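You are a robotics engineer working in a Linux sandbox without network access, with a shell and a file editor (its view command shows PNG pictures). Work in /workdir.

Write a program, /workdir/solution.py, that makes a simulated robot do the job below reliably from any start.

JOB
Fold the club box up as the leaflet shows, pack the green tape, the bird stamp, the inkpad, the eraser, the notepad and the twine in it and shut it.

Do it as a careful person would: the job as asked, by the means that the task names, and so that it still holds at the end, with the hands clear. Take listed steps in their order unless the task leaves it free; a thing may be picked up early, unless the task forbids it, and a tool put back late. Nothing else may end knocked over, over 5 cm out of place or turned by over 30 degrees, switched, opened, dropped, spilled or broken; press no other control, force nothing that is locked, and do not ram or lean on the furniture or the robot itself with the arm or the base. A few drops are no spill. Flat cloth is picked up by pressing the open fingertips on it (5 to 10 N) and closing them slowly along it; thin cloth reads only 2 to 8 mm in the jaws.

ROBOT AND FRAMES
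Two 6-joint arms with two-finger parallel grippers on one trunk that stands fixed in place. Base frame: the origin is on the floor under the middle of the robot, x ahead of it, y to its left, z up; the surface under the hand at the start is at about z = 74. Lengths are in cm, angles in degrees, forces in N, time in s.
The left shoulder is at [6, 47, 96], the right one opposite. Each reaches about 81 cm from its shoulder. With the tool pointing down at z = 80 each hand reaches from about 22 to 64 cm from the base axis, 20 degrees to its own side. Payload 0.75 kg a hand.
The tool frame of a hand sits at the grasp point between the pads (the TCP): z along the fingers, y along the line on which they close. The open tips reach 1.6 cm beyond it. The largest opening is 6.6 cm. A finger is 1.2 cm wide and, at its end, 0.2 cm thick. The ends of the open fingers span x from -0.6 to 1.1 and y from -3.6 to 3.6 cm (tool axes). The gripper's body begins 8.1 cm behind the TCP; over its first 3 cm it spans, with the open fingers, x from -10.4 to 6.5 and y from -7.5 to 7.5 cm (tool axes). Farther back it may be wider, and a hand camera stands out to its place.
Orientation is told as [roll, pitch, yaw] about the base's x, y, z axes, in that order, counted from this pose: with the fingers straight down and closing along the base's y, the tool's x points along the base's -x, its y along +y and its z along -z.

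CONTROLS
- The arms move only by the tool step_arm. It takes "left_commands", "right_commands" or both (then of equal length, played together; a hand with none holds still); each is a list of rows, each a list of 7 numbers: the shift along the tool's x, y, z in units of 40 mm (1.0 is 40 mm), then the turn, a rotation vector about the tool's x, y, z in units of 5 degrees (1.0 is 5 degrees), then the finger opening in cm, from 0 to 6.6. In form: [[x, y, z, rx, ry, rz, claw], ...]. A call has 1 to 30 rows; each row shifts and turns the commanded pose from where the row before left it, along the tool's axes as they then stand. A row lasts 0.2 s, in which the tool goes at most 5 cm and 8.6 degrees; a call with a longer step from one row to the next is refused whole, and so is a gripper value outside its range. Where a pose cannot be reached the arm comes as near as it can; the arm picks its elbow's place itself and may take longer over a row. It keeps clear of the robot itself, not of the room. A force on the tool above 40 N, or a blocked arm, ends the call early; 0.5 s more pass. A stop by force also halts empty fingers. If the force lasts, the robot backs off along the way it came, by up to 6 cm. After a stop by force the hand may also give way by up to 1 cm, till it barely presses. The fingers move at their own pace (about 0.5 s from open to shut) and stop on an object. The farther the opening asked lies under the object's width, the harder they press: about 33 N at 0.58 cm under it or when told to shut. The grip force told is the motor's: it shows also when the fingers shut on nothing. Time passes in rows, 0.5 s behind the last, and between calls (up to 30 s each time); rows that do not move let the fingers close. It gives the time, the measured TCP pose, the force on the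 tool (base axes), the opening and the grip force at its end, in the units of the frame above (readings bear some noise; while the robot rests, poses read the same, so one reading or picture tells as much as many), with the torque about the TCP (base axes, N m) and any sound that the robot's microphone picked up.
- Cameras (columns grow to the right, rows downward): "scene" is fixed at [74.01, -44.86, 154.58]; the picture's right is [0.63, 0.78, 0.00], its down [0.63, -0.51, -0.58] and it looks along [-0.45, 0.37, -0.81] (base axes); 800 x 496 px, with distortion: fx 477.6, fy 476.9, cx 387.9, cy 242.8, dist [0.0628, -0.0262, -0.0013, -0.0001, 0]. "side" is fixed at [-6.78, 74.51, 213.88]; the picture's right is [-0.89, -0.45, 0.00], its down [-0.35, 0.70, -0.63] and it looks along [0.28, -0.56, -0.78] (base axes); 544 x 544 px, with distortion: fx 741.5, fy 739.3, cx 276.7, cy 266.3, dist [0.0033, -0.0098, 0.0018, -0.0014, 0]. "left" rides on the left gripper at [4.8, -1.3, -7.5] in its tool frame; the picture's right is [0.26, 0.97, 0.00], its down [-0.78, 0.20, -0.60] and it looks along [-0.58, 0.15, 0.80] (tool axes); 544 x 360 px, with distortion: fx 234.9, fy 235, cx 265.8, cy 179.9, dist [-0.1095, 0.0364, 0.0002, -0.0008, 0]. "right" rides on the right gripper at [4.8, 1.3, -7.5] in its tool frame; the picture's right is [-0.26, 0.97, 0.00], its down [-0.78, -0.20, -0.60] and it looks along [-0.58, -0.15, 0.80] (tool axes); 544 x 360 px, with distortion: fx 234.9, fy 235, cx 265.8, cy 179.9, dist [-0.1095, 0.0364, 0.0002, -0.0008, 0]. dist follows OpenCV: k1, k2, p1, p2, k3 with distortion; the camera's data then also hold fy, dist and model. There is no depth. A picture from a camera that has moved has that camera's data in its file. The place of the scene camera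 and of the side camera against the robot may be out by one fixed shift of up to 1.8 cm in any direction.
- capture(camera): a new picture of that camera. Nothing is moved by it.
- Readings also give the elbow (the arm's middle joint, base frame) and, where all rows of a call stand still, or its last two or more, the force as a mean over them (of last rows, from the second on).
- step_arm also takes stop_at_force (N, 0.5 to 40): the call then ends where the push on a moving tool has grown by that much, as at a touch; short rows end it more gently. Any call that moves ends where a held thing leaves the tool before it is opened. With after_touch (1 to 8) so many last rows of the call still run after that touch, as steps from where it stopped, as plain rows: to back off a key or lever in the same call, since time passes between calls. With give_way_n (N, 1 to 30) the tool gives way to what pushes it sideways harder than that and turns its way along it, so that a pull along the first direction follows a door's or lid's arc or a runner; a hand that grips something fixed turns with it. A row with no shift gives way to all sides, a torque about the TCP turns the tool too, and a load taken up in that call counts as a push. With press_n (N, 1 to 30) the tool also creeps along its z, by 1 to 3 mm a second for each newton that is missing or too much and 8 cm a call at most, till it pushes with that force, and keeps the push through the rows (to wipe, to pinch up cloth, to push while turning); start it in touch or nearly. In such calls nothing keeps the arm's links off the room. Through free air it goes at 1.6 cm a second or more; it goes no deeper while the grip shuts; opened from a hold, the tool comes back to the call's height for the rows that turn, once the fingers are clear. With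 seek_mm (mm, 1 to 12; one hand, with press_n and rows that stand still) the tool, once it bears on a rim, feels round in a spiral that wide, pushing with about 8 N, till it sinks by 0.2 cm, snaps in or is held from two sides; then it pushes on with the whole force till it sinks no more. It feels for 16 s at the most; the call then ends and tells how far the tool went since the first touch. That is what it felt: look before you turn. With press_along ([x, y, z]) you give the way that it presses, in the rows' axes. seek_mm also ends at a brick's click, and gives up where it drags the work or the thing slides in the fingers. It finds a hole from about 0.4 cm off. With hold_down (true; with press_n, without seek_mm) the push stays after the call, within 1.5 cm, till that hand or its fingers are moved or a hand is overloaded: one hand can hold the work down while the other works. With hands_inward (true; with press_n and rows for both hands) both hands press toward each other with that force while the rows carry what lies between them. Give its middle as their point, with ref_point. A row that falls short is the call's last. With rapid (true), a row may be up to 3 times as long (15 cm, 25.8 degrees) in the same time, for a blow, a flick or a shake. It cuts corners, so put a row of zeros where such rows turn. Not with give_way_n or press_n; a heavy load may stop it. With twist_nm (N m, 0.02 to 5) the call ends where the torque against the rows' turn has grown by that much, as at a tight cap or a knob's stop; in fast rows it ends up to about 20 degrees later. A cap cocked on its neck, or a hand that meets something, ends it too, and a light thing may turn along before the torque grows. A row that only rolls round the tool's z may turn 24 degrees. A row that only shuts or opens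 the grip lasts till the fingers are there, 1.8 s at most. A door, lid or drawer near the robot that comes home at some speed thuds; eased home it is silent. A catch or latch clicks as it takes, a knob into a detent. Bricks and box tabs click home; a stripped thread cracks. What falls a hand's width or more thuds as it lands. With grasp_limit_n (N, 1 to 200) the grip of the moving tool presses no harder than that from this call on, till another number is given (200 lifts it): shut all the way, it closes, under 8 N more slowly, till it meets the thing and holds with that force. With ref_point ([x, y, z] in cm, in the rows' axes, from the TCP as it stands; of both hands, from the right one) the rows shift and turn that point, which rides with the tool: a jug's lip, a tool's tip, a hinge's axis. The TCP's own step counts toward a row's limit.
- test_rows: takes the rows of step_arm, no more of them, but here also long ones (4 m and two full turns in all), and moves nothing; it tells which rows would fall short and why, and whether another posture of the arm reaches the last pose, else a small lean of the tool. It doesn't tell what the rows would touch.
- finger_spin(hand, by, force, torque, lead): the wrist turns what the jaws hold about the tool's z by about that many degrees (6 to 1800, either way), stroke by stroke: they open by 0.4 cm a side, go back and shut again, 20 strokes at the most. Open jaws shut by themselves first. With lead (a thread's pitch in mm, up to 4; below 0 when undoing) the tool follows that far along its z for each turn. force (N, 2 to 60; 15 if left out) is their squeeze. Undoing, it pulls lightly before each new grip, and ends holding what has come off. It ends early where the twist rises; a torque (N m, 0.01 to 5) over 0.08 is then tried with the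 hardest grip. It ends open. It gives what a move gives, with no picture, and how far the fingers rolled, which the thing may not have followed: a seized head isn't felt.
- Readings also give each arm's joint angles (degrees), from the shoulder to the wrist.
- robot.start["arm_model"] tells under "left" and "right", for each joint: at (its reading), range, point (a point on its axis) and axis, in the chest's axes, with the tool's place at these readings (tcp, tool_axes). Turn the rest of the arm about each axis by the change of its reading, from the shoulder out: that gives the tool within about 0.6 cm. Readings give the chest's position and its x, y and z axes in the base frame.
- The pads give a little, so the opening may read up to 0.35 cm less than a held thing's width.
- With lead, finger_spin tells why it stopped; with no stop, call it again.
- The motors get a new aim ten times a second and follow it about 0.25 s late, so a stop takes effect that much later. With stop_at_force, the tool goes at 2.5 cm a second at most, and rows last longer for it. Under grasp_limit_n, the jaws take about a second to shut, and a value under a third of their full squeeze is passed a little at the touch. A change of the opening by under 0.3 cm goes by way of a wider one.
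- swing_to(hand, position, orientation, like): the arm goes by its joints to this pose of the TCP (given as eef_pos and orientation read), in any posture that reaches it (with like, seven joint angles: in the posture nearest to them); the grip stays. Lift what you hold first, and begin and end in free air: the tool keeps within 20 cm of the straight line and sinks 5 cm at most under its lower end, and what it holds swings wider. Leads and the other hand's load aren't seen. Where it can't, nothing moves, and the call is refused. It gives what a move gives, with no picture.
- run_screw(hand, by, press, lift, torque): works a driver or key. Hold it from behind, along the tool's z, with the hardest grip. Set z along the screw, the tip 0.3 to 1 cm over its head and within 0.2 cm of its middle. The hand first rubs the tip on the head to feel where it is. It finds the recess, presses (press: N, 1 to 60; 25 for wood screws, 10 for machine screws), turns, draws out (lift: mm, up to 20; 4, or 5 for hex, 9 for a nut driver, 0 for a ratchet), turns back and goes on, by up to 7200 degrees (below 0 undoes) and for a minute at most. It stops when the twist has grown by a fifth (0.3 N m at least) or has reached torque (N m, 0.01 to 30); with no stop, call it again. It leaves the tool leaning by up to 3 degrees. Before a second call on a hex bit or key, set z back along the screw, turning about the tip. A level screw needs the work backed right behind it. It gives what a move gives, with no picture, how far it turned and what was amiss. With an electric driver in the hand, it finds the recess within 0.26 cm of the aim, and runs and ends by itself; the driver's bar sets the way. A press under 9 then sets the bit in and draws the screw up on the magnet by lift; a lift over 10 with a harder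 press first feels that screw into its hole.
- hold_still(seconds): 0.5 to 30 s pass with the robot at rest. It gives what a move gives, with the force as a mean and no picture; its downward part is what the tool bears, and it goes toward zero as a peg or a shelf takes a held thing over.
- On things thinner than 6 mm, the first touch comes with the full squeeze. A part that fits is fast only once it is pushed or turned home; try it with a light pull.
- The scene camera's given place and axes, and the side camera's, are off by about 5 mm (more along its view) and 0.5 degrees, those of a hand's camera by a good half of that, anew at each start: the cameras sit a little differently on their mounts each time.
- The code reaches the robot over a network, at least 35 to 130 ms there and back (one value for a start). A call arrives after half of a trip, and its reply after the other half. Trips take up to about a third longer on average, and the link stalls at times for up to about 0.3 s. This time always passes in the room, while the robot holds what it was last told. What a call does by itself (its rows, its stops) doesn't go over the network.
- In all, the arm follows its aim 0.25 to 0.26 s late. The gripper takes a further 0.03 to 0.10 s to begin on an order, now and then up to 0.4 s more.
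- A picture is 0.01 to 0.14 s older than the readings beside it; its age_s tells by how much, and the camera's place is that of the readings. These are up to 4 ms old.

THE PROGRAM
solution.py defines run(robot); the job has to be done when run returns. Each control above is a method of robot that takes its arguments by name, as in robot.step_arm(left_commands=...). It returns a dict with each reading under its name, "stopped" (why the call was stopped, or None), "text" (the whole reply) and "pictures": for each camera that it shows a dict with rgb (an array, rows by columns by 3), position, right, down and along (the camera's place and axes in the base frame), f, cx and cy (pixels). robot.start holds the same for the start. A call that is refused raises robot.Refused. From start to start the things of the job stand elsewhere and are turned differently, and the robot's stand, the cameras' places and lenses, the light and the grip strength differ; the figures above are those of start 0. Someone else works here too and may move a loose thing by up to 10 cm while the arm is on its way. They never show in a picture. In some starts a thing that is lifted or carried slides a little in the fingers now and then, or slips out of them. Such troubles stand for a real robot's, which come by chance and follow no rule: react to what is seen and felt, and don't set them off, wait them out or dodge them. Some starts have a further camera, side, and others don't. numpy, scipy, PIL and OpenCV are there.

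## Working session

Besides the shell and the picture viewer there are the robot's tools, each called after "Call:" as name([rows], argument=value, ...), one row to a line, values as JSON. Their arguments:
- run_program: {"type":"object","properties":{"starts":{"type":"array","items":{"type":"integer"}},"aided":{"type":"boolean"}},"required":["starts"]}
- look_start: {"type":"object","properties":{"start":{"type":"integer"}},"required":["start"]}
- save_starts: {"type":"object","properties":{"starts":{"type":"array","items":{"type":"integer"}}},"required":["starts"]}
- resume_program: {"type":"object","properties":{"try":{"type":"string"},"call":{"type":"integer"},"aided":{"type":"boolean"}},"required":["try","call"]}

Start 0 reads:
time_s: 0.0
left_eef_pos: [34.77, 6.51, 99.56]
left_orientation: [0.6, 0.5, -0.1]
left_force: [0.2, -1.1, 1.0]
left_ft_torque: [0.02, -0.02, 0.0]
left_gripper_width: 6.59
left_grip_force: 0.0
left_joint angles: [54.6, 29.5, 0.0, 59.8, 0.0, 91.5, 54.4]
left_elbow: [17.61, 30.71, 119.2]
right_eef_pos: [36.5, -29.69, 101.08]
right_orientation: [-0.3, 0.4, 0.1]
right_force: [0.5, -0.6, -0.2]
right_ft_torque: [-0.01, -0.06, 0.0]
right_gripper_width: 6.59
right_grip_force: 0.0
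right_joint angles: [29.6, -0.5, 0.0, 100.2, 0.0, 80.9, 29.4]
right_elbow: [10.91, -44.19, 126.11]
chest position: [0.0, 0.01, 96.02]
chest axes: [[1.0, 0.0, 0.0], [0.0, 1.0, 0.0], [0.0, 0.0, 1.0]]
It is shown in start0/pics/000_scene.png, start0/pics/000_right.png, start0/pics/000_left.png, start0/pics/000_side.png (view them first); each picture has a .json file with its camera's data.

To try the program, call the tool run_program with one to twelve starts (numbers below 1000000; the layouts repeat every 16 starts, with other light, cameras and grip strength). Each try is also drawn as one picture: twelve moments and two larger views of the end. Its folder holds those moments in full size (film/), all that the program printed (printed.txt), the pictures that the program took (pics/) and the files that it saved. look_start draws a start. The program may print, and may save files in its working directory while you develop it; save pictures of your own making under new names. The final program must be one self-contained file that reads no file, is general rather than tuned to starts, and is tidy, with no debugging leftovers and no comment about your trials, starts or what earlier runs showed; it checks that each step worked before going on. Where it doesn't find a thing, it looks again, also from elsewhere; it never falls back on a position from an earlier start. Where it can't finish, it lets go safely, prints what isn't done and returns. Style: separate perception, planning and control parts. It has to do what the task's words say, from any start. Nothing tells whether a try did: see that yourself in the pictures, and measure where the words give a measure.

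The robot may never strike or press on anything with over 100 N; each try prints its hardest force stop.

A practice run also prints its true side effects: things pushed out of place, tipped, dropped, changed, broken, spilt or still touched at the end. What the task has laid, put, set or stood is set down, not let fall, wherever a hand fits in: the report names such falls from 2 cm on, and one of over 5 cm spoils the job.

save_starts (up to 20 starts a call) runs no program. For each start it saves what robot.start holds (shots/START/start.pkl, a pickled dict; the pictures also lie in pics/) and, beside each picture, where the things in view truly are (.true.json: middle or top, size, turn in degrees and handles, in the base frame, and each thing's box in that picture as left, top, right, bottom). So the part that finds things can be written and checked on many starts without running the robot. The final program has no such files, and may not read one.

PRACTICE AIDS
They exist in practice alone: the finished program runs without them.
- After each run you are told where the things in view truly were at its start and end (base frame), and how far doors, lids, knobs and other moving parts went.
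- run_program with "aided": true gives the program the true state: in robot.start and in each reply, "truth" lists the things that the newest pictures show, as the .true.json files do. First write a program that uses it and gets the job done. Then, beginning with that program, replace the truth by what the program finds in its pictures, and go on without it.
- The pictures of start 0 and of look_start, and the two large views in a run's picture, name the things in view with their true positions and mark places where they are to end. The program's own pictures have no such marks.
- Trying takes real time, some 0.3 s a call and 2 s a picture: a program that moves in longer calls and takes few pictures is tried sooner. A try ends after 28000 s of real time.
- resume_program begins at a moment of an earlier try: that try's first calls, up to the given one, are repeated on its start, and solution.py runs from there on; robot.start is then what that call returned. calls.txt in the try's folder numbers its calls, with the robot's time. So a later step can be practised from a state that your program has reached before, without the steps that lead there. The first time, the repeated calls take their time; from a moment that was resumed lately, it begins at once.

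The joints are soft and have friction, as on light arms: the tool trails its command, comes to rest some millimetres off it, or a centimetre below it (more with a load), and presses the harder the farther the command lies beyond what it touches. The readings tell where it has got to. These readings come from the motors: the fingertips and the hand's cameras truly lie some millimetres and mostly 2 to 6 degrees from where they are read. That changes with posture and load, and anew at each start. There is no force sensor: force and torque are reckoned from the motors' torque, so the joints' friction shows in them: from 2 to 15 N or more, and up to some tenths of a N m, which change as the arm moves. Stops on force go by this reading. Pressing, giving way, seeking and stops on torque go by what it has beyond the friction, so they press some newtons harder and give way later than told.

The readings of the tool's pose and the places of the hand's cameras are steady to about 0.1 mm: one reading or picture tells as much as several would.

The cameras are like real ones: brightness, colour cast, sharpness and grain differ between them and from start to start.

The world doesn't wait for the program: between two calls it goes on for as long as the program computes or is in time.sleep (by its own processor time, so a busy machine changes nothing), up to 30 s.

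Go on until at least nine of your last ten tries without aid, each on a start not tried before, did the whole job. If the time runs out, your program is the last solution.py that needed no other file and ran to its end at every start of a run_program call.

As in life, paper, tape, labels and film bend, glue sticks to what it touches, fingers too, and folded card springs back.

```bash
cd /workdir; ls -laR . | head -50; nproc; free -g; python3 -c "import sys, numpy, scipy, cv2, PIL; print(sys.version, numpy.__version__, scipy.__version__, cv2.__version__, PIL.__version__)"; pip list 2>/dev/null
```

```text
.:
total 16
drwxr-xr-x  4 agent agent 4096 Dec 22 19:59 .
drwxr-xr-x 22 root  root  4096 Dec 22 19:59 ..
drwxr-xr-x  2 agent agent 4096 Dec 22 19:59 pics
drwxr-xr-x  3 agent agent 4096 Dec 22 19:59 start0

./pics:
total 8
drwxr-xr-x 2 agent agent 4096 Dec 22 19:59 .
drwxr-xr-x 4 agent agent 4096 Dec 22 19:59 ..

./start0:
total 12
drwxr-xr-x 3 agent agent 4096 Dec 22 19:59 .
drwxr-xr-x 4 agent agent 4096 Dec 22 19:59 ..
drwxr-xr-x 2 agent agent 4096 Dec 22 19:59 pics

./start0/pics:
total 1564
drwxr-xr-x 2 agent agent   4096 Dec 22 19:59 .
drwxr-xr-x 3 agent agent   4096 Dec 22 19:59 ..
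-rw-r--r-- 1 agent agent    274 Jan  1  1970 000_left.json
-rw-r--r-- 1 agent agent 317949 Jan  1  1970 000_left.png
-rw-r--r-- 1 agent agent    277 Jan  1  1970 000_right.json
-rw-r--r-- 1 agent agent 287658 Jan  1  1970 000_right.png
-rw-r--r-- 1 agent agent    276 Jan  1  1970 000_scene.json
-rw-r--r-- 1 agent agent 585707 Jan  1  1970 000_scene.png
-rw-r--r-- 1 agent agent    275 Jan  1  1970 000_side.json
-rw-r--r-- 1 agent agent 378221 Jan  1  1970 000_side.png
2
               total        used        free      shared  buff/cache   available
Mem:               3           0           3           0           0           3
Swap:              0           0           0
3.13.15 (main, Aug  5 2026, 12:25:43) [GCC 15.3.0] 2.3.5 1.16.1 4.12.0 12.3.0
```

View /workdir/start0/pics/000_scene.png

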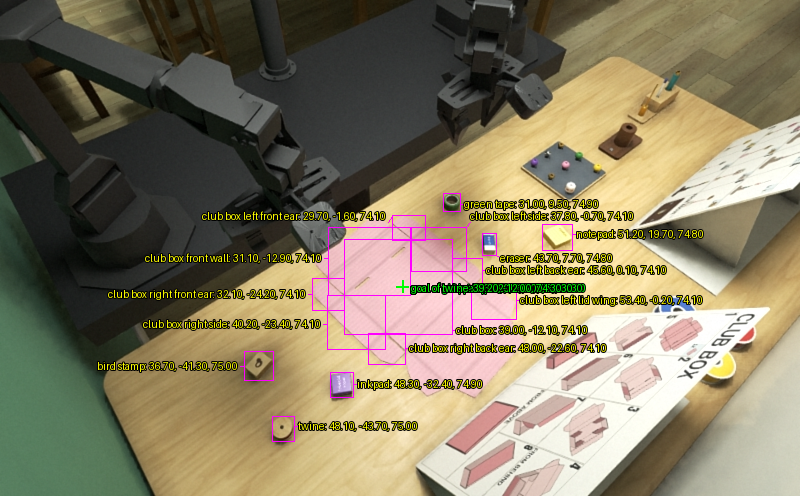

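View /workdir/start0/pics/000_right.png

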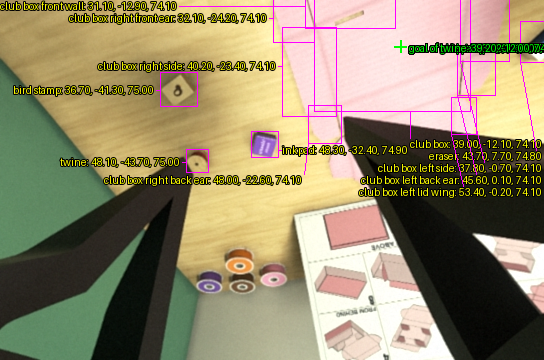

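View /workdir/start0/pics/000_left.png

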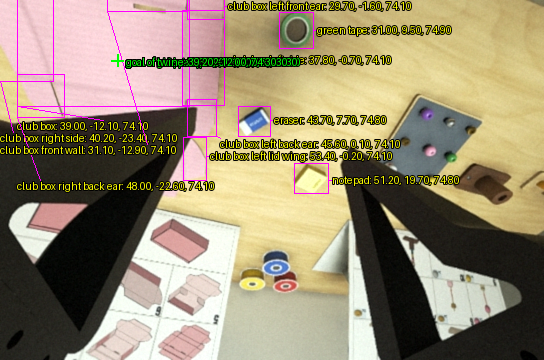

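View /workdir/start0/pics/000_side.png

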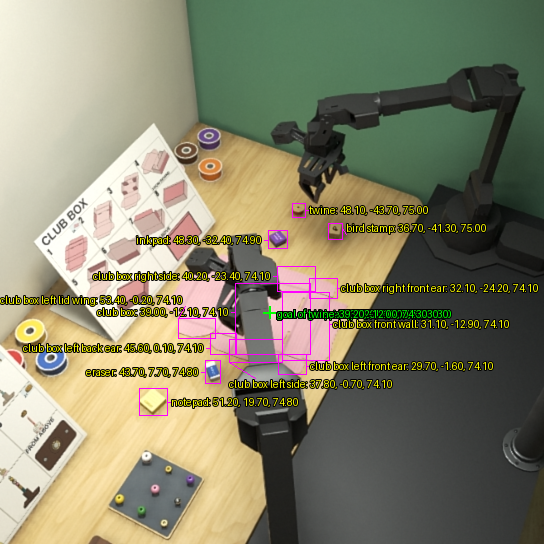

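Call:
save_starts(starts=[0,1,2,3,4,5,6,7,8,9,10,11,12,13,14,15])

```text
shots/0: start.pkl, pics/000_scene.true.json, pics/000_right.true.json, pics/000_left.true.json, pics/000_side.true.json
shots/1: start.pkl, pics/000_scene.true.json, pics/000_right.true.json, pics/000_left.true.json, pics/000_side.true.json
shots/2: start.pkl, pics/000_scene.true.json, pics/000_right.true.json, pics/000_left.true.json, pics/000_side.true.json
shots/3: start.pkl, pics/000_scene.true.json, pics/000_right.true.json, pics/000_left.true.json, pics/000_side.true.json
shots/4: start.pkl, pics/000_scene.true.json, pics/000_right.true.json, pics/000_left.true.json, pics/000_side.true.json
shots/5: start.pkl, pics/000_scene.true.json, pics/000_right.true.json, pics/000_left.true.json, pics/000_side.true.json
shots/6: start.pkl, pics/000_scene.true.json, pics/000_right.true.json, pics/000_left.true.json, pics/000_side.true.json
shots/7: start.pkl, pics/000_scene.true.json, pics/000_right.true.json, pics/000_left.true.json, pics/000_side.true.json
shots/8: start.pkl, pics/000_scene.true.json, pics/000_right.true.json, pics/000_left.true.json, pics/000_side.true.json
shots/9: start.pkl, pics/000_scene.true.json, pics/000_right.true.json, pics/000_left.true.json, pics/000_side.true.json
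shots/10: start.pkl, pics/000_scene.true.json, pics/000_right.true.json, pics/000_left.true.json, pics/000_side.true.json
shots/11: start.pkl, pics/000_scene.true.json, pics/000_right.true.json, pics/000_left.true.json, pics/000_side.true.json
shots/12: start.pkl, pics/000_scene.true.json, pics/000_right.true.json, pics/000_left.true.json, pics/000_side.true.json
shots/13: start.pkl, pics/000_scene.true.json, pics/000_right.true.json, pics/000_left.true.json, pics/000_side.true.json
shots/14: start.pkl, pics/000_scene.true.json, pics/000_right.true.json, pics/000_left.true.json, pics/000_side.true.json
shots/15: start.pkl, pics/000_scene.true.json, pics/000_right.true.json, pics/000_left.true.json, pics/000_side.true.json
```

```bash
cd /workdir; cat start0/pics/*.json; ls -R shots | head -40
```

```text
{"position": [29.92, 5.23, 107.11], "right": [-0.2547, 0.9669, 0.0123], "down": [0.7814, 0.1983, 0.5917], "along": [0.5697, 0.1603, -0.8061], "f": 234.9, "cx": 265.8, "cy": 179.9, "fy": 235.0, "dist": [-0.1095, 0.0364, 0.0002, -0.0008, 0], "model": "radial", "age_s": 0.048}{"position": [31.71, -28.43, 108.52], "right": [0.2534, 0.9673, -0.008], "down": [0.7812, -0.1997, 0.5914], "along": [0.5705, -0.1561, -0.8063], "f": 234.9, "cx": 265.8, "cy": 179.9, "fy": 235.0, "dist": [-0.1095, 0.0364, 0.0002, -0.0008, 0], "model": "radial", "age_s": 0.049}{"position": [74.01, -44.86, 154.58], "right": [0.6293, 0.7772, 0.0], "down": [0.6312, -0.5111, -0.5834], "along": [-0.4534, 0.3671, -0.8122], "f": 477.6, "cx": 387.9, "cy": 242.8, "fy": 476.9, "dist": [0.0628, -0.0262, -0.0013, -0.0001, 0], "model": "radial", "age_s": 0.033}{"position": [-6.78, 74.51, 213.88], "right": [-0.8933, -0.4496, 0.0], "down": [-0.3501, 0.6956, -0.6273], "along": [0.282, -0.5604, -0.7788], "f": 741.5, "cx":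 276.7, "cy": 266.3, "fy": 739.3, "dist": [0.0033, -0.0098, 0.0018, -0.0014, 0], "model": "radial", "age_s": 0.043}shots:
0
1
10
11
12
13
14
15
2
3
4
5
6
7
8
9

shots/0:
pics
start.pkl

shots/0/pics:
000_left.json
000_left.png
000_left.true.json
000_right.json
000_right.png
000_right.true.json
000_scene.json
000_scene.png
000_scene.true.json
000_side.json
000_side.png
000_side.true.json

shots/1:
pics
start.pkl
```

```bash
cd /workdir; cat shots/0/pics/000_scene.true.json; echo; python3 -c "
import pickle, pprint
s=pickle.load(open('shots/0/start.pkl','rb'))
for k,v in s.items():
    if k=='pictures':
        for c,p in v.items(): print(c,{a:(b if a!='rgb' else b.shape) for a,b in p.items()})
    else: print(k, repr(v))
"
```

```text
{"time_s": 0.0, "things": [{"name": "club box", "centre": [39.0, -12.1, 74.1], "size": [18.3, 11.3, 0.3], "yaw": -84.0, "tilt": 0, "foot_top_z": [74.0, 74.3], "box": [344, 239, 452, 334]}, {"name": "green tape", "centre": [31.0, 9.5, 74.9], "size": [3.6, 3.6, 1.8], "yaw": -33.0, "tilt": 0, "foot_top_z": [74.0, 75.8], "box": [443, 193, 460, 211]}, {"name": "club box inside", "top": [39.2, -12.0, 74.3], "size": [15.6, 7.6], "yaw": -84.0}, {"name": "bird stamp", "centre": [36.7, -41.3, 75.0], "size": [3.6, 2.8, 2.0], "yaw": 105.0, "tilt": 0, "foot_top_z": [74.0, 76.0], "box": [244, 351, 273, 380]}, {"name": "inkpad", "centre": [48.3, -32.4, 74.9], "size": [3.3, 3.3, 1.9], "yaw": 150.0, "tilt": 0, "foot_top_z": [74.0, 75.9], "box": [330, 372, 353, 397]}, {"name": "eraser", "centre": [43.7, 7.7, 74.8], "size": [4.2, 2.2, 1.6], "yaw": 138.0, "tilt": 0, "foot_top_z": [74.0, 75.6], "box": [482, 233, 496, 255]}, {"name": "notepad", "centre": [51.2, 19.7, 74.8], "size": [4.0, 4.0, 1.6], "yaw": -13.0, "tilt": 0, "foot_top_z": [74.0, 75.6], "box": [542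, 224, 572, 250]}, {"name": "twine", "centre": [48.1, -43.7, 75.0], "size": [3.2, 3.2, 2.0], "yaw": -168.0, "tilt": 0, "foot_top_z": [74.0, 76.0], "box": [272, 416, 294, 441]}, {"name": "club box left side", "centre": [37.8, -0.7, 74.1], "moves": "turns", "axis": [0.99, 0.1, 0.0], "pivot": [38.0, -3.0, 74.1], "now": 0.0, "shut_open": [90.0, 0.0], "box": [411, 227, 466, 271]}, {"name": "club box left front ear", "centre": [29.7, -1.6, 74.1], "handles": [[27.6, -2.7, 74.1]], "moves": "turns", "axis": [-0.1, 0.99, 0.0], "pivot": [32.5, -1.2, 74.1], "now": -0.0, "shut_open": [90.0, 0.0], "box": [392, 215, 425, 240]}, {"name": "club box right front ear", "centre": [32.1, -24.2, 74.1], "handles": [[29.8, -24.1, 74.1]], "moves": "turns", "axis": [-0.1, 0.99, 0.0], "pivot": [34.9, -24.0, 74.1], "now": -0.0, "shut_open": [90.0, 0.0], "box": [312, 278, 344, 310]}, {"name": "club box right side", "centre": [40.2, -23.4, 74.1], "moves": "turns", "axis": [-0.99, -0.1, 0.0], "pivot": [40.0, -21.2, 74.1], "now": 0.0, "shut_open": [90.0, 0.0], "box": [327, 295, 385, 349]}, {"name": "club box left back ear", "centre": [45.6, 0.1, 74.1], "handles": [[47.6, -0.6, 74.1]], "moves": "turns", "axis": [0.1, -0.99, 0.0], "pivot": [43.1, -0.1, 74.1], "now": 0.0, "shut_open": [90.0, 0.0], "box": [452, 258, 482, 287]}, {"name": "club box right back ear", "centre": [48.0, -22.6, 74.1], "handles": [[49.9, -21.9, 74.1]], "moves": "turns", "axis": [0.1, -0.99, 0.0], "pivot": [45.5, -22.9, 74.1], "now": 0.0, "shut_open": [90.0, 0.0], "box": [368, 333, 405, 364]}, {"name": "club box front wall", "centre": [31.1, -12.9, 74.1], "moves": "turns", "axis": [-0.1, 0.99, 0.0], "pivot": [33.4, -12.6, 74.1], "now": -0.0, "shut_open": [90.0, 0.0], "box": [328, 227, 410, 295]}, {"name": "club box left lid wing", "centre":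 [53.4, -0.2, 74.1], "handles": [[54.3, 1.2, 74.1]], "moves": "turns", "axis": [0.99, 0.1, 0.0], "pivot": [53.3, -1.8, 74.1], "now": 0.0, "shut_open": [90.0, 0.0], "box": [471, 287, 516, 319]}]}
stopped None
text 'time_s: 0.0\nleft_eef_pos: [34.77, 6.51, 99.56]\nleft_orientation: [0.6, 0.5, -0.1]\nleft_force: [0.2, -1.1, 1.0]\nleft_ft_torque: [0.02, -0.02, 0.0]\nleft_gripper_width: 6.59\nleft_grip_force: 0.0\nleft_joint angles: [54.6, 29.5, 0.0, 59.8, 0.0, 91.5, 54.4]\nleft_elbow: [17.61, 30.71, 119.2]\nright_eef_pos: [36.5, -29.69, 101.08]\nright_orientation: [-0.3, 0.4, 0.1]\nright_force: [0.5, -0.6, -0.2]\nright_ft_torque: [-0.01, -0.06, 0.0]\nright_gripper_width: 6.59\nright_grip_force: 0.0\nright_joint angles: [29.6, -0.5, 0.0, 100.2, 0.0, 80.9, 29.4]\nright_elbow: [10.91, -44.19, 126.11]\nchest position: [0.0, 0.01, 96.02]\nchest axes: [[1.0, 0.0, 0.0], [0.0, 1.0, 0.0], [0.0, 0.0, 1.0]]'
time_s 0.0
left_eef_pos [34.77, 6.51, 99.56]
left_orientation [0.6, 0.5, -0.1]
left_force [0.2, -1.1, 1.0]
left_ft_torque [0.02, -0.02, 0.0]
left_gripper_width 6.59
left_grip_force 0.0
left_joint angles [54.6, 29.5, 0.0, 59.8, 0.0, 91.5, 54.4]
left_elbow [17.61, 30.71, 119.2]
right_eef_pos [36.5, -29.69, 101.08]
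right_orientation [-0.3, 0.4, 0.1]
right_force [0.5, -0.6, -0.2]
right_ft_torque [-0.01, -0.06, 0.0]
right_gripper_width 6.59
right_grip_force 0.0
right_joint angles [29.6, -0.5, 0.0, 100.2, 0.0, 80.9, 29.4]
right_elbow [10.91, -44.19, 126.11]
chest position [0.0, 0.01, 96.02]
chest axes [[1.0, 0.0, 0.0], [0.0, 1.0, 0.0], [0.0, 0.0, 1.0]]
scene {'position': array([ 74.01, -44.86, 154.58]), 'right': array([0.6293, 0.7772, 0.    ]), 'down': array([ 0.6312, -0.5111, -0.5834]), 'along': array([-0.4534,  0.3671, -0.8122]), 'f': 477.6, 'cx': 387.9, 'cy': 242.8, 'fy': 476.9, 'dist': array([ 0.0628, -0.0262, -0.0013, -0.0001,  0.    ]), 'model': 'radial', 'age_s': 0.033, 'rgb': (496, 800, 3)}
right {'position': array([ 31.71, -28.43, 108.52]), 'right': array([ 0.2534,  0.9673, -0.008 ]), 'down': array([ 0.7812, -0.1997,  0.5914]), 'along': array([ 0.5705, -0.1561, -0.8063]), 'f': 234.9, 'cx': 265.8, 'cy': 179.9, 'fy': 235.0, 'dist': array([-0.1095,  0.0364,  0.0002, -0.0008,  0.    ]), 'model': 'radial', 'age_s': 0.049, 'rgb': (360, 544, 3)}
left {'position': array([ 29.92,   5.23, 107.11]), 'right': array([-0.2547,  0.9669,  0.0123]), 'down': array([0.7814, 0.1983, 0.5917]), 'along': array([ 0.5697,  0.1603, -0.8061]), 'f': 234.9, 'cx': 265.8, 'cy': 179.9, 'fy': 235.0, 'dist': array([-0.1095,  0.0364,  0.0002, -0.0008,  0.    ]), 'model': 'radial', 'age_s': 0.048, 'rgb': (360, 544, 3)}
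side {'position': array([ -6.78,  74.51, 213.88]), 'right': array([-0.8933, -0.4496,  0.    ]), 'down': array([-0.3501,  0.6956, -0.6273]), 'along': array([ 0.282 , -0.5604, -0.7788]), 'f': 741.5, 'cx': 276.7, 'cy': 266.3, 'fy': 739.3, 'dist': array([ 0.0033, -0.0098,  0.0018, -0.0014,  0.    ]), 'model': 'radial', 'age_s': 0.043, 'rgb': (544, 544, 3)}
arm_model {'left': {'at': [54.59, 29.48, 0.0, 59.85, 0.05, 91.49, 54.44], 'range': [[-175.0, 175.0], [-104.0, 70.0], [0.0, 0.0], [2.0, 178.0], [-175.0, 175.0], [-105.0, 126.0], [-175.0, 175.0]], 'point': [[6.0, 47.0, -4.8], [6.0, 47.0, 0.0], [6.0, 47.0, 0.0], [17.56, 30.74, 23.19], [29.14, 14.44, 23.42], [34.94, 6.29, 23.54], [34.84, 6.41, 13.06]], 'axis': [[0.0, 0.0, -1.0], [0.8151, 0.5794, 0.0], [0.0, 0.0, 0.0], [0.8151, 0.5794, 0.0], [-0.5793, 0.815, -0.0117], [0.8151, 0.5794, -0.0008], [0.009, -0.0112, 0.9999]], 'slides': [False, False, False, False, False, False, False], 'tcp': [34.77, 6.51, 3.56], 'tool_axes': [[-1.0, 0.0018, 0.0082], [0.0019, 0.9999, 0.0112], [-0.0082, 0.0112, -0.9999]]}, 'right': {'at': [29.61, -0.53, 0.0, 100.15, -0.04, 80.94, 29.44], 'range': [[-175.0, 175.0], [-104.0, 70.0], [0.0, 0.0], [2.0, 178.0], [-175.0, 175.0], [-105.0, 126.0], [-175.0, 175.0]], 'point': [[6.0, -47.0, -4.8], [6.0, -47.0, 0.0], [6.0, -47.0, 0.0], [10.93, -44.2, 30.05], [28.08, -34.45, 26.71], [36.65, -29.58, 25.04], [36.56, -29.64, 14.57]], 'axis': [[0.0, 0.0, 1.0], [-0.4942, 0.8694, 0.0], [0.0, 0.0, 0.0], [-0.4942, 0.8694, 0.0], [0.8572, 0.4872, -0.1671], [-0.4942, 0.8693, -0.0006], [-0.0082, -0.0054, -1.0]], 'slides': [False, False, False, False, False, False, False], 'tcp': [36.49, -29.69, 5.07], 'tool_axes': [[-1.0, -0.0023, 0.0074], [-0.0023, 1.0, -0.0054], [-0.0074, -0.0054, -1.0]]}}
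```

View /workdir/shots/0/pics/000_scene.png

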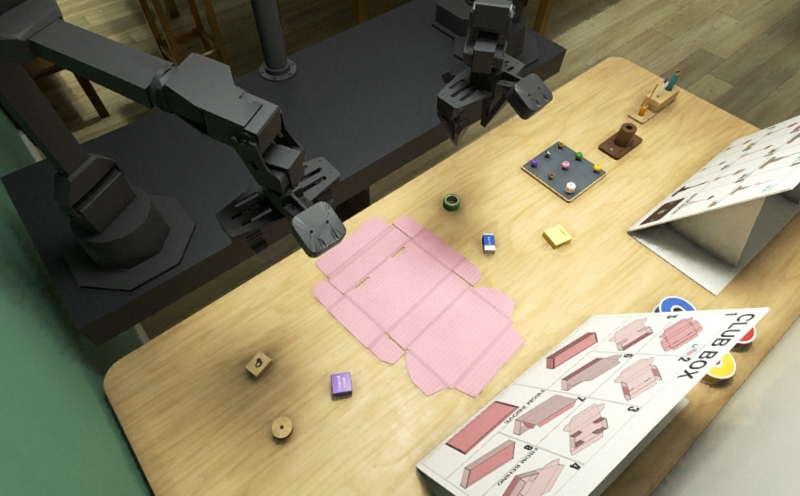

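```bash
cd /workdir; mkdir -p v; cat > util.py <<'E'
import numpy as np, cv2, pickle, json
from PIL import Image
def load(s): return pickle.load(open(f'/workdir/shots/{s}/start.pkl','rb'))
def truth(s):
    d={}
    import glob
    for f in glob.glob(f'/workdir/shots/{s}/pics/*.true.json'):
        for t in json.load(open(f))['things']: d.setdefault(t['name'],t)
    return d
def proj(p,P):
    P=np.asarray(P,float); d=P-np.asarray(p['position'])
    x=d@np.asarray(p['right']); y=d@np.asarray(p['down']); z=d@np.asarray(p['along'])
    x=x/z;y=y/z; k1,k2,p1,p2,k3=p['dist']; r2=x*x+y*y; k=1+k1*r2+k2*r2*r2+k3*r2**3
    xd=x*k+2*p1*x*y+p2*(r2+2*x*x); yd=y*k+p1*(r2+2*y*y)+2*p2*x*y
    return np.stack([p['f']*xd+p['cx'],p['fy']*yd+p['cy']],-1)
def ortho(p,x0,x1,y0,y1,z=74,s=15):
    xs=np.arange(x1,x0,-1/s); ys=np.arange(y1,y0,-1/s)
    X,Y=np.meshgrid(xs,ys,indexing='ij')
    uv=proj(p,np.stack([X,Y,np.full_like(X,z)],-1)).astype(np.float32)
    return cv2.remap(p['rgb'],uv[...,0],uv[...,1],cv2.INTER_CUBIC)
def save(n,a): Image.fromarray(np.ascontiguousarray(a)).save('/workdir/v/'+n+'.png')
def grid(ims,cols):
    h=max(i.shape[0] for i in ims); w=max(i.shape[1] for i in ims)
    rows=(len(ims)+cols-1)//cols
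    G=np.zeros((rows*h,cols*w,3),np.uint8)
    for k,i in enumerate(ims): G[k//cols*h:k//cols*h+i.shape[0],k%cols*w:k%cols*w+i.shape[1]]=i
    return G
E
python3 -c "
from util import *
save('all1',grid([cv2.resize(load(s)['pictures']['scene']['rgb'],(500,310),interpolation=cv2.INTER_AREA) for s in range(16)],4))
save('o0',ortho(load(0)['pictures']['scene'],18,68,-35,12,s=22))
for s in range(16):
    t=truth(s); st=load(s)
    print(s,list(st['pictures']),st['pictures']['scene']['position'],st['pictures']['scene']['rgb'].shape,st['pictures']['left']['rgb'].shape,st['chest position'])
    for n,x in t.items():
        if 'size' in x: print('    ',n,x.get('centre',x.get('top')),x['size'],x['yaw'])
"
```

```text
0 ['scene', 'right', 'left', 'side'] [ 74.01 -44.86 154.58] (496, 800, 3) (360, 544, 3) [0.0, 0.01, 96.02]
     club box [39.0, -12.1, 74.1] [18.3, 11.3, 0.3] -84.0
     green tape [31.0, 9.5, 74.9] [3.6, 3.6, 1.8] -33.0
     club box inside [39.2, -12.0, 74.3] [15.6, 7.6] -84.0
     bird stamp [36.7, -41.3, 75.0] [3.6, 2.8, 2.0] 105.0
     inkpad [48.3, -32.4, 74.9] [3.3, 3.3, 1.9] 150.0
     eraser [43.7, 7.7, 74.8] [4.2, 2.2, 1.6] 138.0
     notepad [51.2, 19.7, 74.8] [4.0, 4.0, 1.6] -13.0
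     twine [48.1, -43.7, 75.0] [3.2, 3.2, 2.0] -168.0
1 ['scene', 'right', 'left', 'side'] [ 64.83  50.62 142.43] (496, 800, 3) (360, 544, 3) [-0.0, -0.01, 95.99]
     club box [39.4, -15.0, 74.1] [18.3, 11.3, 0.3] -106.0
     green tape [27.2, 18.0, 74.9] [3.6, 3.6, 1.8] -89.0
     club box inside [39.6, -15.1, 74.3] [15.6, 7.6] -106.0
     bird stamp [42.1, -39.7, 75.0] [3.6, 2.8, 2.0] -136.0
     inkpad [56.8, -36.7, 74.9] [3.3, 3.3, 1.9] -69.0
     eraser [53.7, -2.2, 74.8] [4.2, 2.2, 1.6] -85.0
     notepad [39.2, 13.6, 74.8] [4.0, 4.0, 1.6] 123.0
     twine [50.1, -42.9, 75.0] [3.2, 3.2, 2.0] 4.0
2 ['scene', 'right', 'left', 'side'] [ 31.88  85.04 166.2 ] (496, 800, 3) (360, 544, 3) [0.01, -0.01, 96.0]
     club box [36.7, -8.5, 74.1] [18.3, 11.3, 0.3] -104.0
     green tape [36.2, 25.2, 74.9] [3.6, 3.6, 1.8] -126.0
     club box inside [36.9, -8.6, 74.3] [15.6, 7.6] -104.0
     bird stamp [63.0, -23.0, 75.0] [3.6, 2.8, 2.0] -40.0
     inkpad [41.0, -43.4, 74.9] [3.3, 3.3, 1.9] -116.0
     eraser [43.9, 12.5, 74.8] [4.2, 2.2, 1.6] 114.0
     notepad [31.8, 16.0, 74.8] [4.0, 4.0, 1.6] 148.0
     twine [27.1, -26.2, 75.0] [3.2, 3.2, 2.0] 97.0
3 ['scene', 'right', 'left', 'side'] [ 70.54  39.89 146.58] (496, 800, 3) (360, 544, 3) [-0.0, -0.0, 96.0]
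     club box [44.7, -16.8, 74.1] [18.3, 11.3, 0.3] -119.0
     green tape [41.9, 14.7, 74.9] [3.6, 3.6, 1.8] -13.0
     club box inside [44.8, -16.8, 74.3] [15.6, 7.6] -119.0
     bird stamp [31.2, -34.5, 75.0] [3.6, 2.8, 2.0] 81.0
     inkpad [53.2, -45.5, 74.9] [3.3, 3.3, 1.9] -59.0
     eraser [59.7, 6.8, 74.8] [4.2, 2.2, 1.6] 67.0
     notepad [41.5, 6.4, 74.8] [4.0, 4.0, 1.6] 36.0
     twine [29.4, -39.8, 75.0] [3.2, 3.2, 2.0] -89.0
     purple bead [39.9, 21.3, 76.1] [1.6, 1.6, 1.4] -90.0
4 ['scene', 'right', 'left', 'side'] [ 24.62  54.08 131.05] (496, 800, 3) (360, 544, 3) [0.02, -0.0, 96.0]
     club box [29.5, -12.4, 74.1] [18.3, 11.3, 0.3] -99.0
     green tape [29.9, 8.8, 74.9] [3.6, 3.6, 1.8] 119.0
     club box inside [29.6, -12.4, 74.3] [15.6, 7.6] -99.0
     bird stamp [29.4, -32.3, 75.0] [3.6, 2.8, 2.0] 82.0
     inkpad [52.6, -30.8, 74.9] [3.3, 3.3, 1.9] -128.0
     eraser [40.7, 10.2, 74.8] [4.2, 2.2, 1.6] 9.0
     notepad [22.9, 12.9, 74.8] [4.0, 4.0, 1.6] -98.0
     twine [38.2, -41.2, 75.0] [3.2, 3.2, 2.0] 23.0
5 ['scene', 'right', 'left', 'side'] [ 74.86  48.6  141.93] (496, 800, 3) (360, 544, 3) [0.01, 0.01, 96.01]
     club box [34.8, -8.9, 74.1] [18.3, 11.3, 0.3] -97.0
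     green tape [51.4, 9.8, 74.9] [3.6, 3.6, 1.8] 176.0
     club box inside [34.9, -8.9, 74.3] [15.6, 7.6] -97.0
     bird stamp [48.2, -32.4, 75.0] [3.6, 2.8, 2.0] -174.0
     inkpad [33.7, -33.4, 74.9] [3.3, 3.3, 1.9] -136.0
     eraser [32.4, 21.2, 74.8] [4.2, 2.2, 1.6] -60.0
     notepad [61.3, 8.1, 74.8] [4.0, 4.0, 1.6] -108.0
     twine [30.8, -27.5, 75.0] [3.2, 3.2, 2.0] -108.0
6 ['scene', 'right', 'left', 'side'] [-29.4   41.28 175.41] (496, 800, 3) (360, 544, 3) [-0.02, -0.0, 96.02]
     club box [33.8, -8.8, 74.1] [18.3, 11.3, 0.3] -100.0
     green tape [31.6, 19.2, 74.9] [3.6, 3.6, 1.8] -65.0
     club box inside [34.0, -8.8, 74.3] [15.6, 7.6] -100.0
     bird stamp [35.7, -38.3, 75.0] [3.6, 2.8, 2.0] 153.0
     inkpad [32.4, -29.3, 74.9] [3.3, 3.3, 1.9] 20.0
     eraser [26.4, 11.6, 74.8] [4.2, 2.2, 1.6] -26.0
     notepad [41.0, 9.9, 74.8] [4.0, 4.0, 1.6] 164.0
     twine [46.5, -35.0, 75.0] [3.2, 3.2, 2.0] 104.0
7 ['scene', 'right', 'left', 'side'] [ 71.95  35.62 151.75] (496, 800, 3) (360, 544, 3) [-0.01, -0.02, 95.99]
     club box [38.6, -14.7, 74.1] [18.3, 11.3, 0.3] -86.0
     green tape [46.0, 13.3, 74.9] [3.6, 3.6, 1.8] -177.0
     club box inside [38.8, -14.7, 74.3] [15.6, 7.6] -86.0
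     bird stamp [40.9, -43.0, 75.0] [3.6, 2.8, 2.0] -156.0
     inkpad [27.1, -32.6, 74.9] [3.3, 3.3, 1.9] 142.0
     eraser [48.3, 3.7, 74.8] [4.2, 2.2, 1.6] -11.0
     notepad [35.8, 17.1, 74.8] [4.0, 4.0, 1.6] 13.0
     twine [44.3, -35.2, 75.0] [3.2, 3.2, 2.0] 142.0
8 ['scene', 'right', 'left', 'side'] [ 66.63  35.16 155.34] (496, 800, 3) (360, 544, 3) [-0.01, 0.02, 96.0]
     club box [30.3, -8.1, 74.1] [18.3, 11.3, 0.3] -113.0
     green tape [32.2, 14.7, 74.9] [3.6, 3.6, 1.8] 78.0
     club box inside [30.5, -8.1, 74.3] [15.6, 7.6] -113.0
     bird stamp [51.4, -30.9, 75.0] [3.6, 2.8, 2.0] -29.0
     inkpad [41.9, -32.1, 74.9] [3.3, 3.3, 1.9] 135.0
     eraser [56.0, 7.7, 74.8] [4.2, 2.2, 1.6] 61.0
     notepad [34.7, 21.4, 74.8] [4.0, 4.0, 1.6] -169.0
     twine [28.9, -33.6, 75.0] [3.2, 3.2, 2.0] -124.0
9 ['scene', 'right', 'left', 'side'] [ 64.04  53.49 133.16] (496, 800, 3) (360, 544, 3) [-0.01, -0.0, 96.01]
     club box [29.3, -9.8, 74.1] [18.3, 11.3, 0.3] -104.0
     green tape [37.7, 23.4, 74.9] [3.6, 3.6, 1.8] -121.0
     club box inside [29.5, -9.9, 74.3] [15.6, 7.6] -104.0
     bird stamp [36.2, -33.6, 75.0] [3.6, 2.8, 2.0] -143.0
     inkpad [30.1, -40.5, 74.9] [3.3, 3.3, 1.9] -171.0
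     eraser [57.2, -1.6, 74.8] [4.2, 2.2, 1.6] 100.0
     notepad [34.7, 15.6, 74.8] [4.0, 4.0, 1.6] 38.0
     twine [29.6, -28.4, 75.0] [3.2, 3.2, 2.0] -135.0
10 ['scene', 'right', 'left', 'side'] [-46.76  58.41 211.85] (496, 800, 3) (360, 544, 3) [0.0, -0.01, 96.01]
     club box [44.5, -6.2, 74.1] [18.3, 11.3, 0.3] 130.0
     green tape [40.5, 20.7, 74.9] [3.6, 3.6, 1.8] 104.0
     club box inside [44.4, -6.3, 74.3] [15.6, 7.6] 130.0
     bird stamp [45.4, -25.8, 75.0] [3.6, 2.8, 2.0] -17.0
     inkpad [57.2, -20.9, 74.9] [3.3, 3.3, 1.9] 136.0
     eraser [24.7, 9.4, 74.8] [4.2, 2.2, 1.6] -52.0
     notepad [34.1, 11.4, 74.8] [4.0, 4.0, 1.6] 57.0
     twine [55.6, -28.8, 75.0] [3.2, 3.2, 2.0] 7.0
11 ['scene', 'right', 'left', 'side'] [ 66.06  35.04 151.72] (496, 800, 3) (360, 544, 3) [-0.01, 0.01, 96.0]
     club box [41.8, -12.3, 74.1] [18.3, 11.3, 0.3] -124.0
     green tape [41.2, 9.9, 74.9] [3.6, 3.6, 1.8] -56.0
     club box inside [42.0, -12.4, 74.3] [15.6, 7.6] -124.0
     bird stamp [47.0, -35.9, 75.0] [3.6, 2.8, 2.0] 40.0
     inkpad [37.0, -28.1, 74.9] [3.3, 3.3, 1.9] 131.0
     eraser [62.0, 12.9, 74.8] [4.2, 2.2, 1.6] 117.0
     notepad [58.1, 2.2, 74.8] [4.0, 4.0, 1.6] 29.0
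     twine [66.9, -30.3, 75.0] [3.2, 3.2, 2.0] 32.0
12 ['scene', 'right', 'left', 'side'] [ 38.87  55.4  130.83] (496, 800, 3) (360, 544, 3) [-0.0, 0.03, 96.0]
     club box [40.3, -14.8, 74.1] [18.3, 11.3, 0.3] -86.0
     green tape [52.5, 4.3, 74.9] [3.6, 3.6, 1.8] 108.0
     club box inside [40.5, -14.8, 74.3] [15.6, 7.6] -86.0
     bird stamp [43.3, -37.0, 75.0] [3.6, 2.8, 2.0] 178.0
     inkpad [57.7, -32.8, 74.9] [3.3, 3.3, 1.9] 5.0
     eraser [37.3, 5.9, 74.8] [4.2, 2.2, 1.6] -92.0
     notepad [59.6, 5.4, 74.8] [4.0, 4.0, 1.6] 75.0
     twine [49.7, -35.8, 75.0] [3.2, 3.2, 2.0] -119.0
13 ['scene', 'right', 'left', 'side'] [ 67.6   35.24 148.84] (496, 800, 3) (360, 544, 3) [0.01, 0.0, 95.99]
     club box [34.6, -20.7, 74.1] [18.3, 11.3, 0.3] -98.0
     green tape [35.8, 11.4, 74.9] [3.6, 3.6, 1.8] 67.0
     club box inside [34.8, -20.7, 74.3] [15.6, 7.6] -98.0
     bird stamp [30.3, -48.1, 75.0] [3.6, 2.8, 2.0] 76.0
     inkpad [34.9, -41.4, 74.9] [3.3, 3.3, 1.9] 95.0
     eraser [54.3, -4.2, 74.8] [4.2, 2.2, 1.6] 29.0
     notepad [33.5, 1.6, 74.8] [4.0, 4.0, 1.6] 66.0
     twine [54.5, -41.4, 75.0] [3.2, 3.2, 2.0] 139.0
     purple bead [29.9, 21.3, 76.1] [1.6, 1.6, 1.4] -90.0
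14 ['scene', 'right', 'left', 'side'] [  9.28  82.04 150.36] (496, 800, 3) (360, 544, 3) [-0.01, 0.01, 96.01]
     club box [36.7, -11.8, 74.1] [18.3, 11.3, 0.3] -90.0
     green tape [52.3, 8.0, 74.9] [3.6, 3.6, 1.8] -169.0
     club box inside [36.8, -11.8, 74.3] [15.6, 7.6] -90.0
     bird stamp [28.2, -38.6, 75.0] [3.6, 2.8, 2.0] -63.0
     inkpad [28.0, -31.6, 74.9] [3.3, 3.3, 1.9] 152.0
     eraser [39.3, 8.6, 74.8] [4.2, 2.2, 1.6] 16.0
     notepad [29.5, 6.4, 74.8] [4.0, 4.0, 1.6] -126.0
     twine [47.7, -39.8, 75.0] [3.2, 3.2, 2.0] -46.0
15 ['scene', 'right', 'left', 'side'] [ 31.47  61.54 133.2 ] (496, 800, 3) (360, 544, 3) [-0.01, 0.01, 96.01]
     club box [39.6, -6.5, 74.1] [18.3, 11.3, 0.3] -72.0
     green tape [31.3, 13.5, 74.9] [3.6, 3.6, 1.8] 78.0
     club box inside [39.7, -6.4, 74.3] [15.6, 7.6] -72.0
     bird stamp [47.2, -26.2, 75.0] [3.6, 2.8, 2.0] -94.0
     inkpad [38.6, -30.4, 74.9] [3.3, 3.3, 1.9] 84.0
     eraser [54.4, 15.6, 74.8] [4.2, 2.2, 1.6] -67.0
     notepad [44.3, 12.9, 74.8] [4.0, 4.0, 1.6] -163.0
     twine [31.6, -35.8, 75.0] [3.2, 3.2, 2.0] -52.0
```

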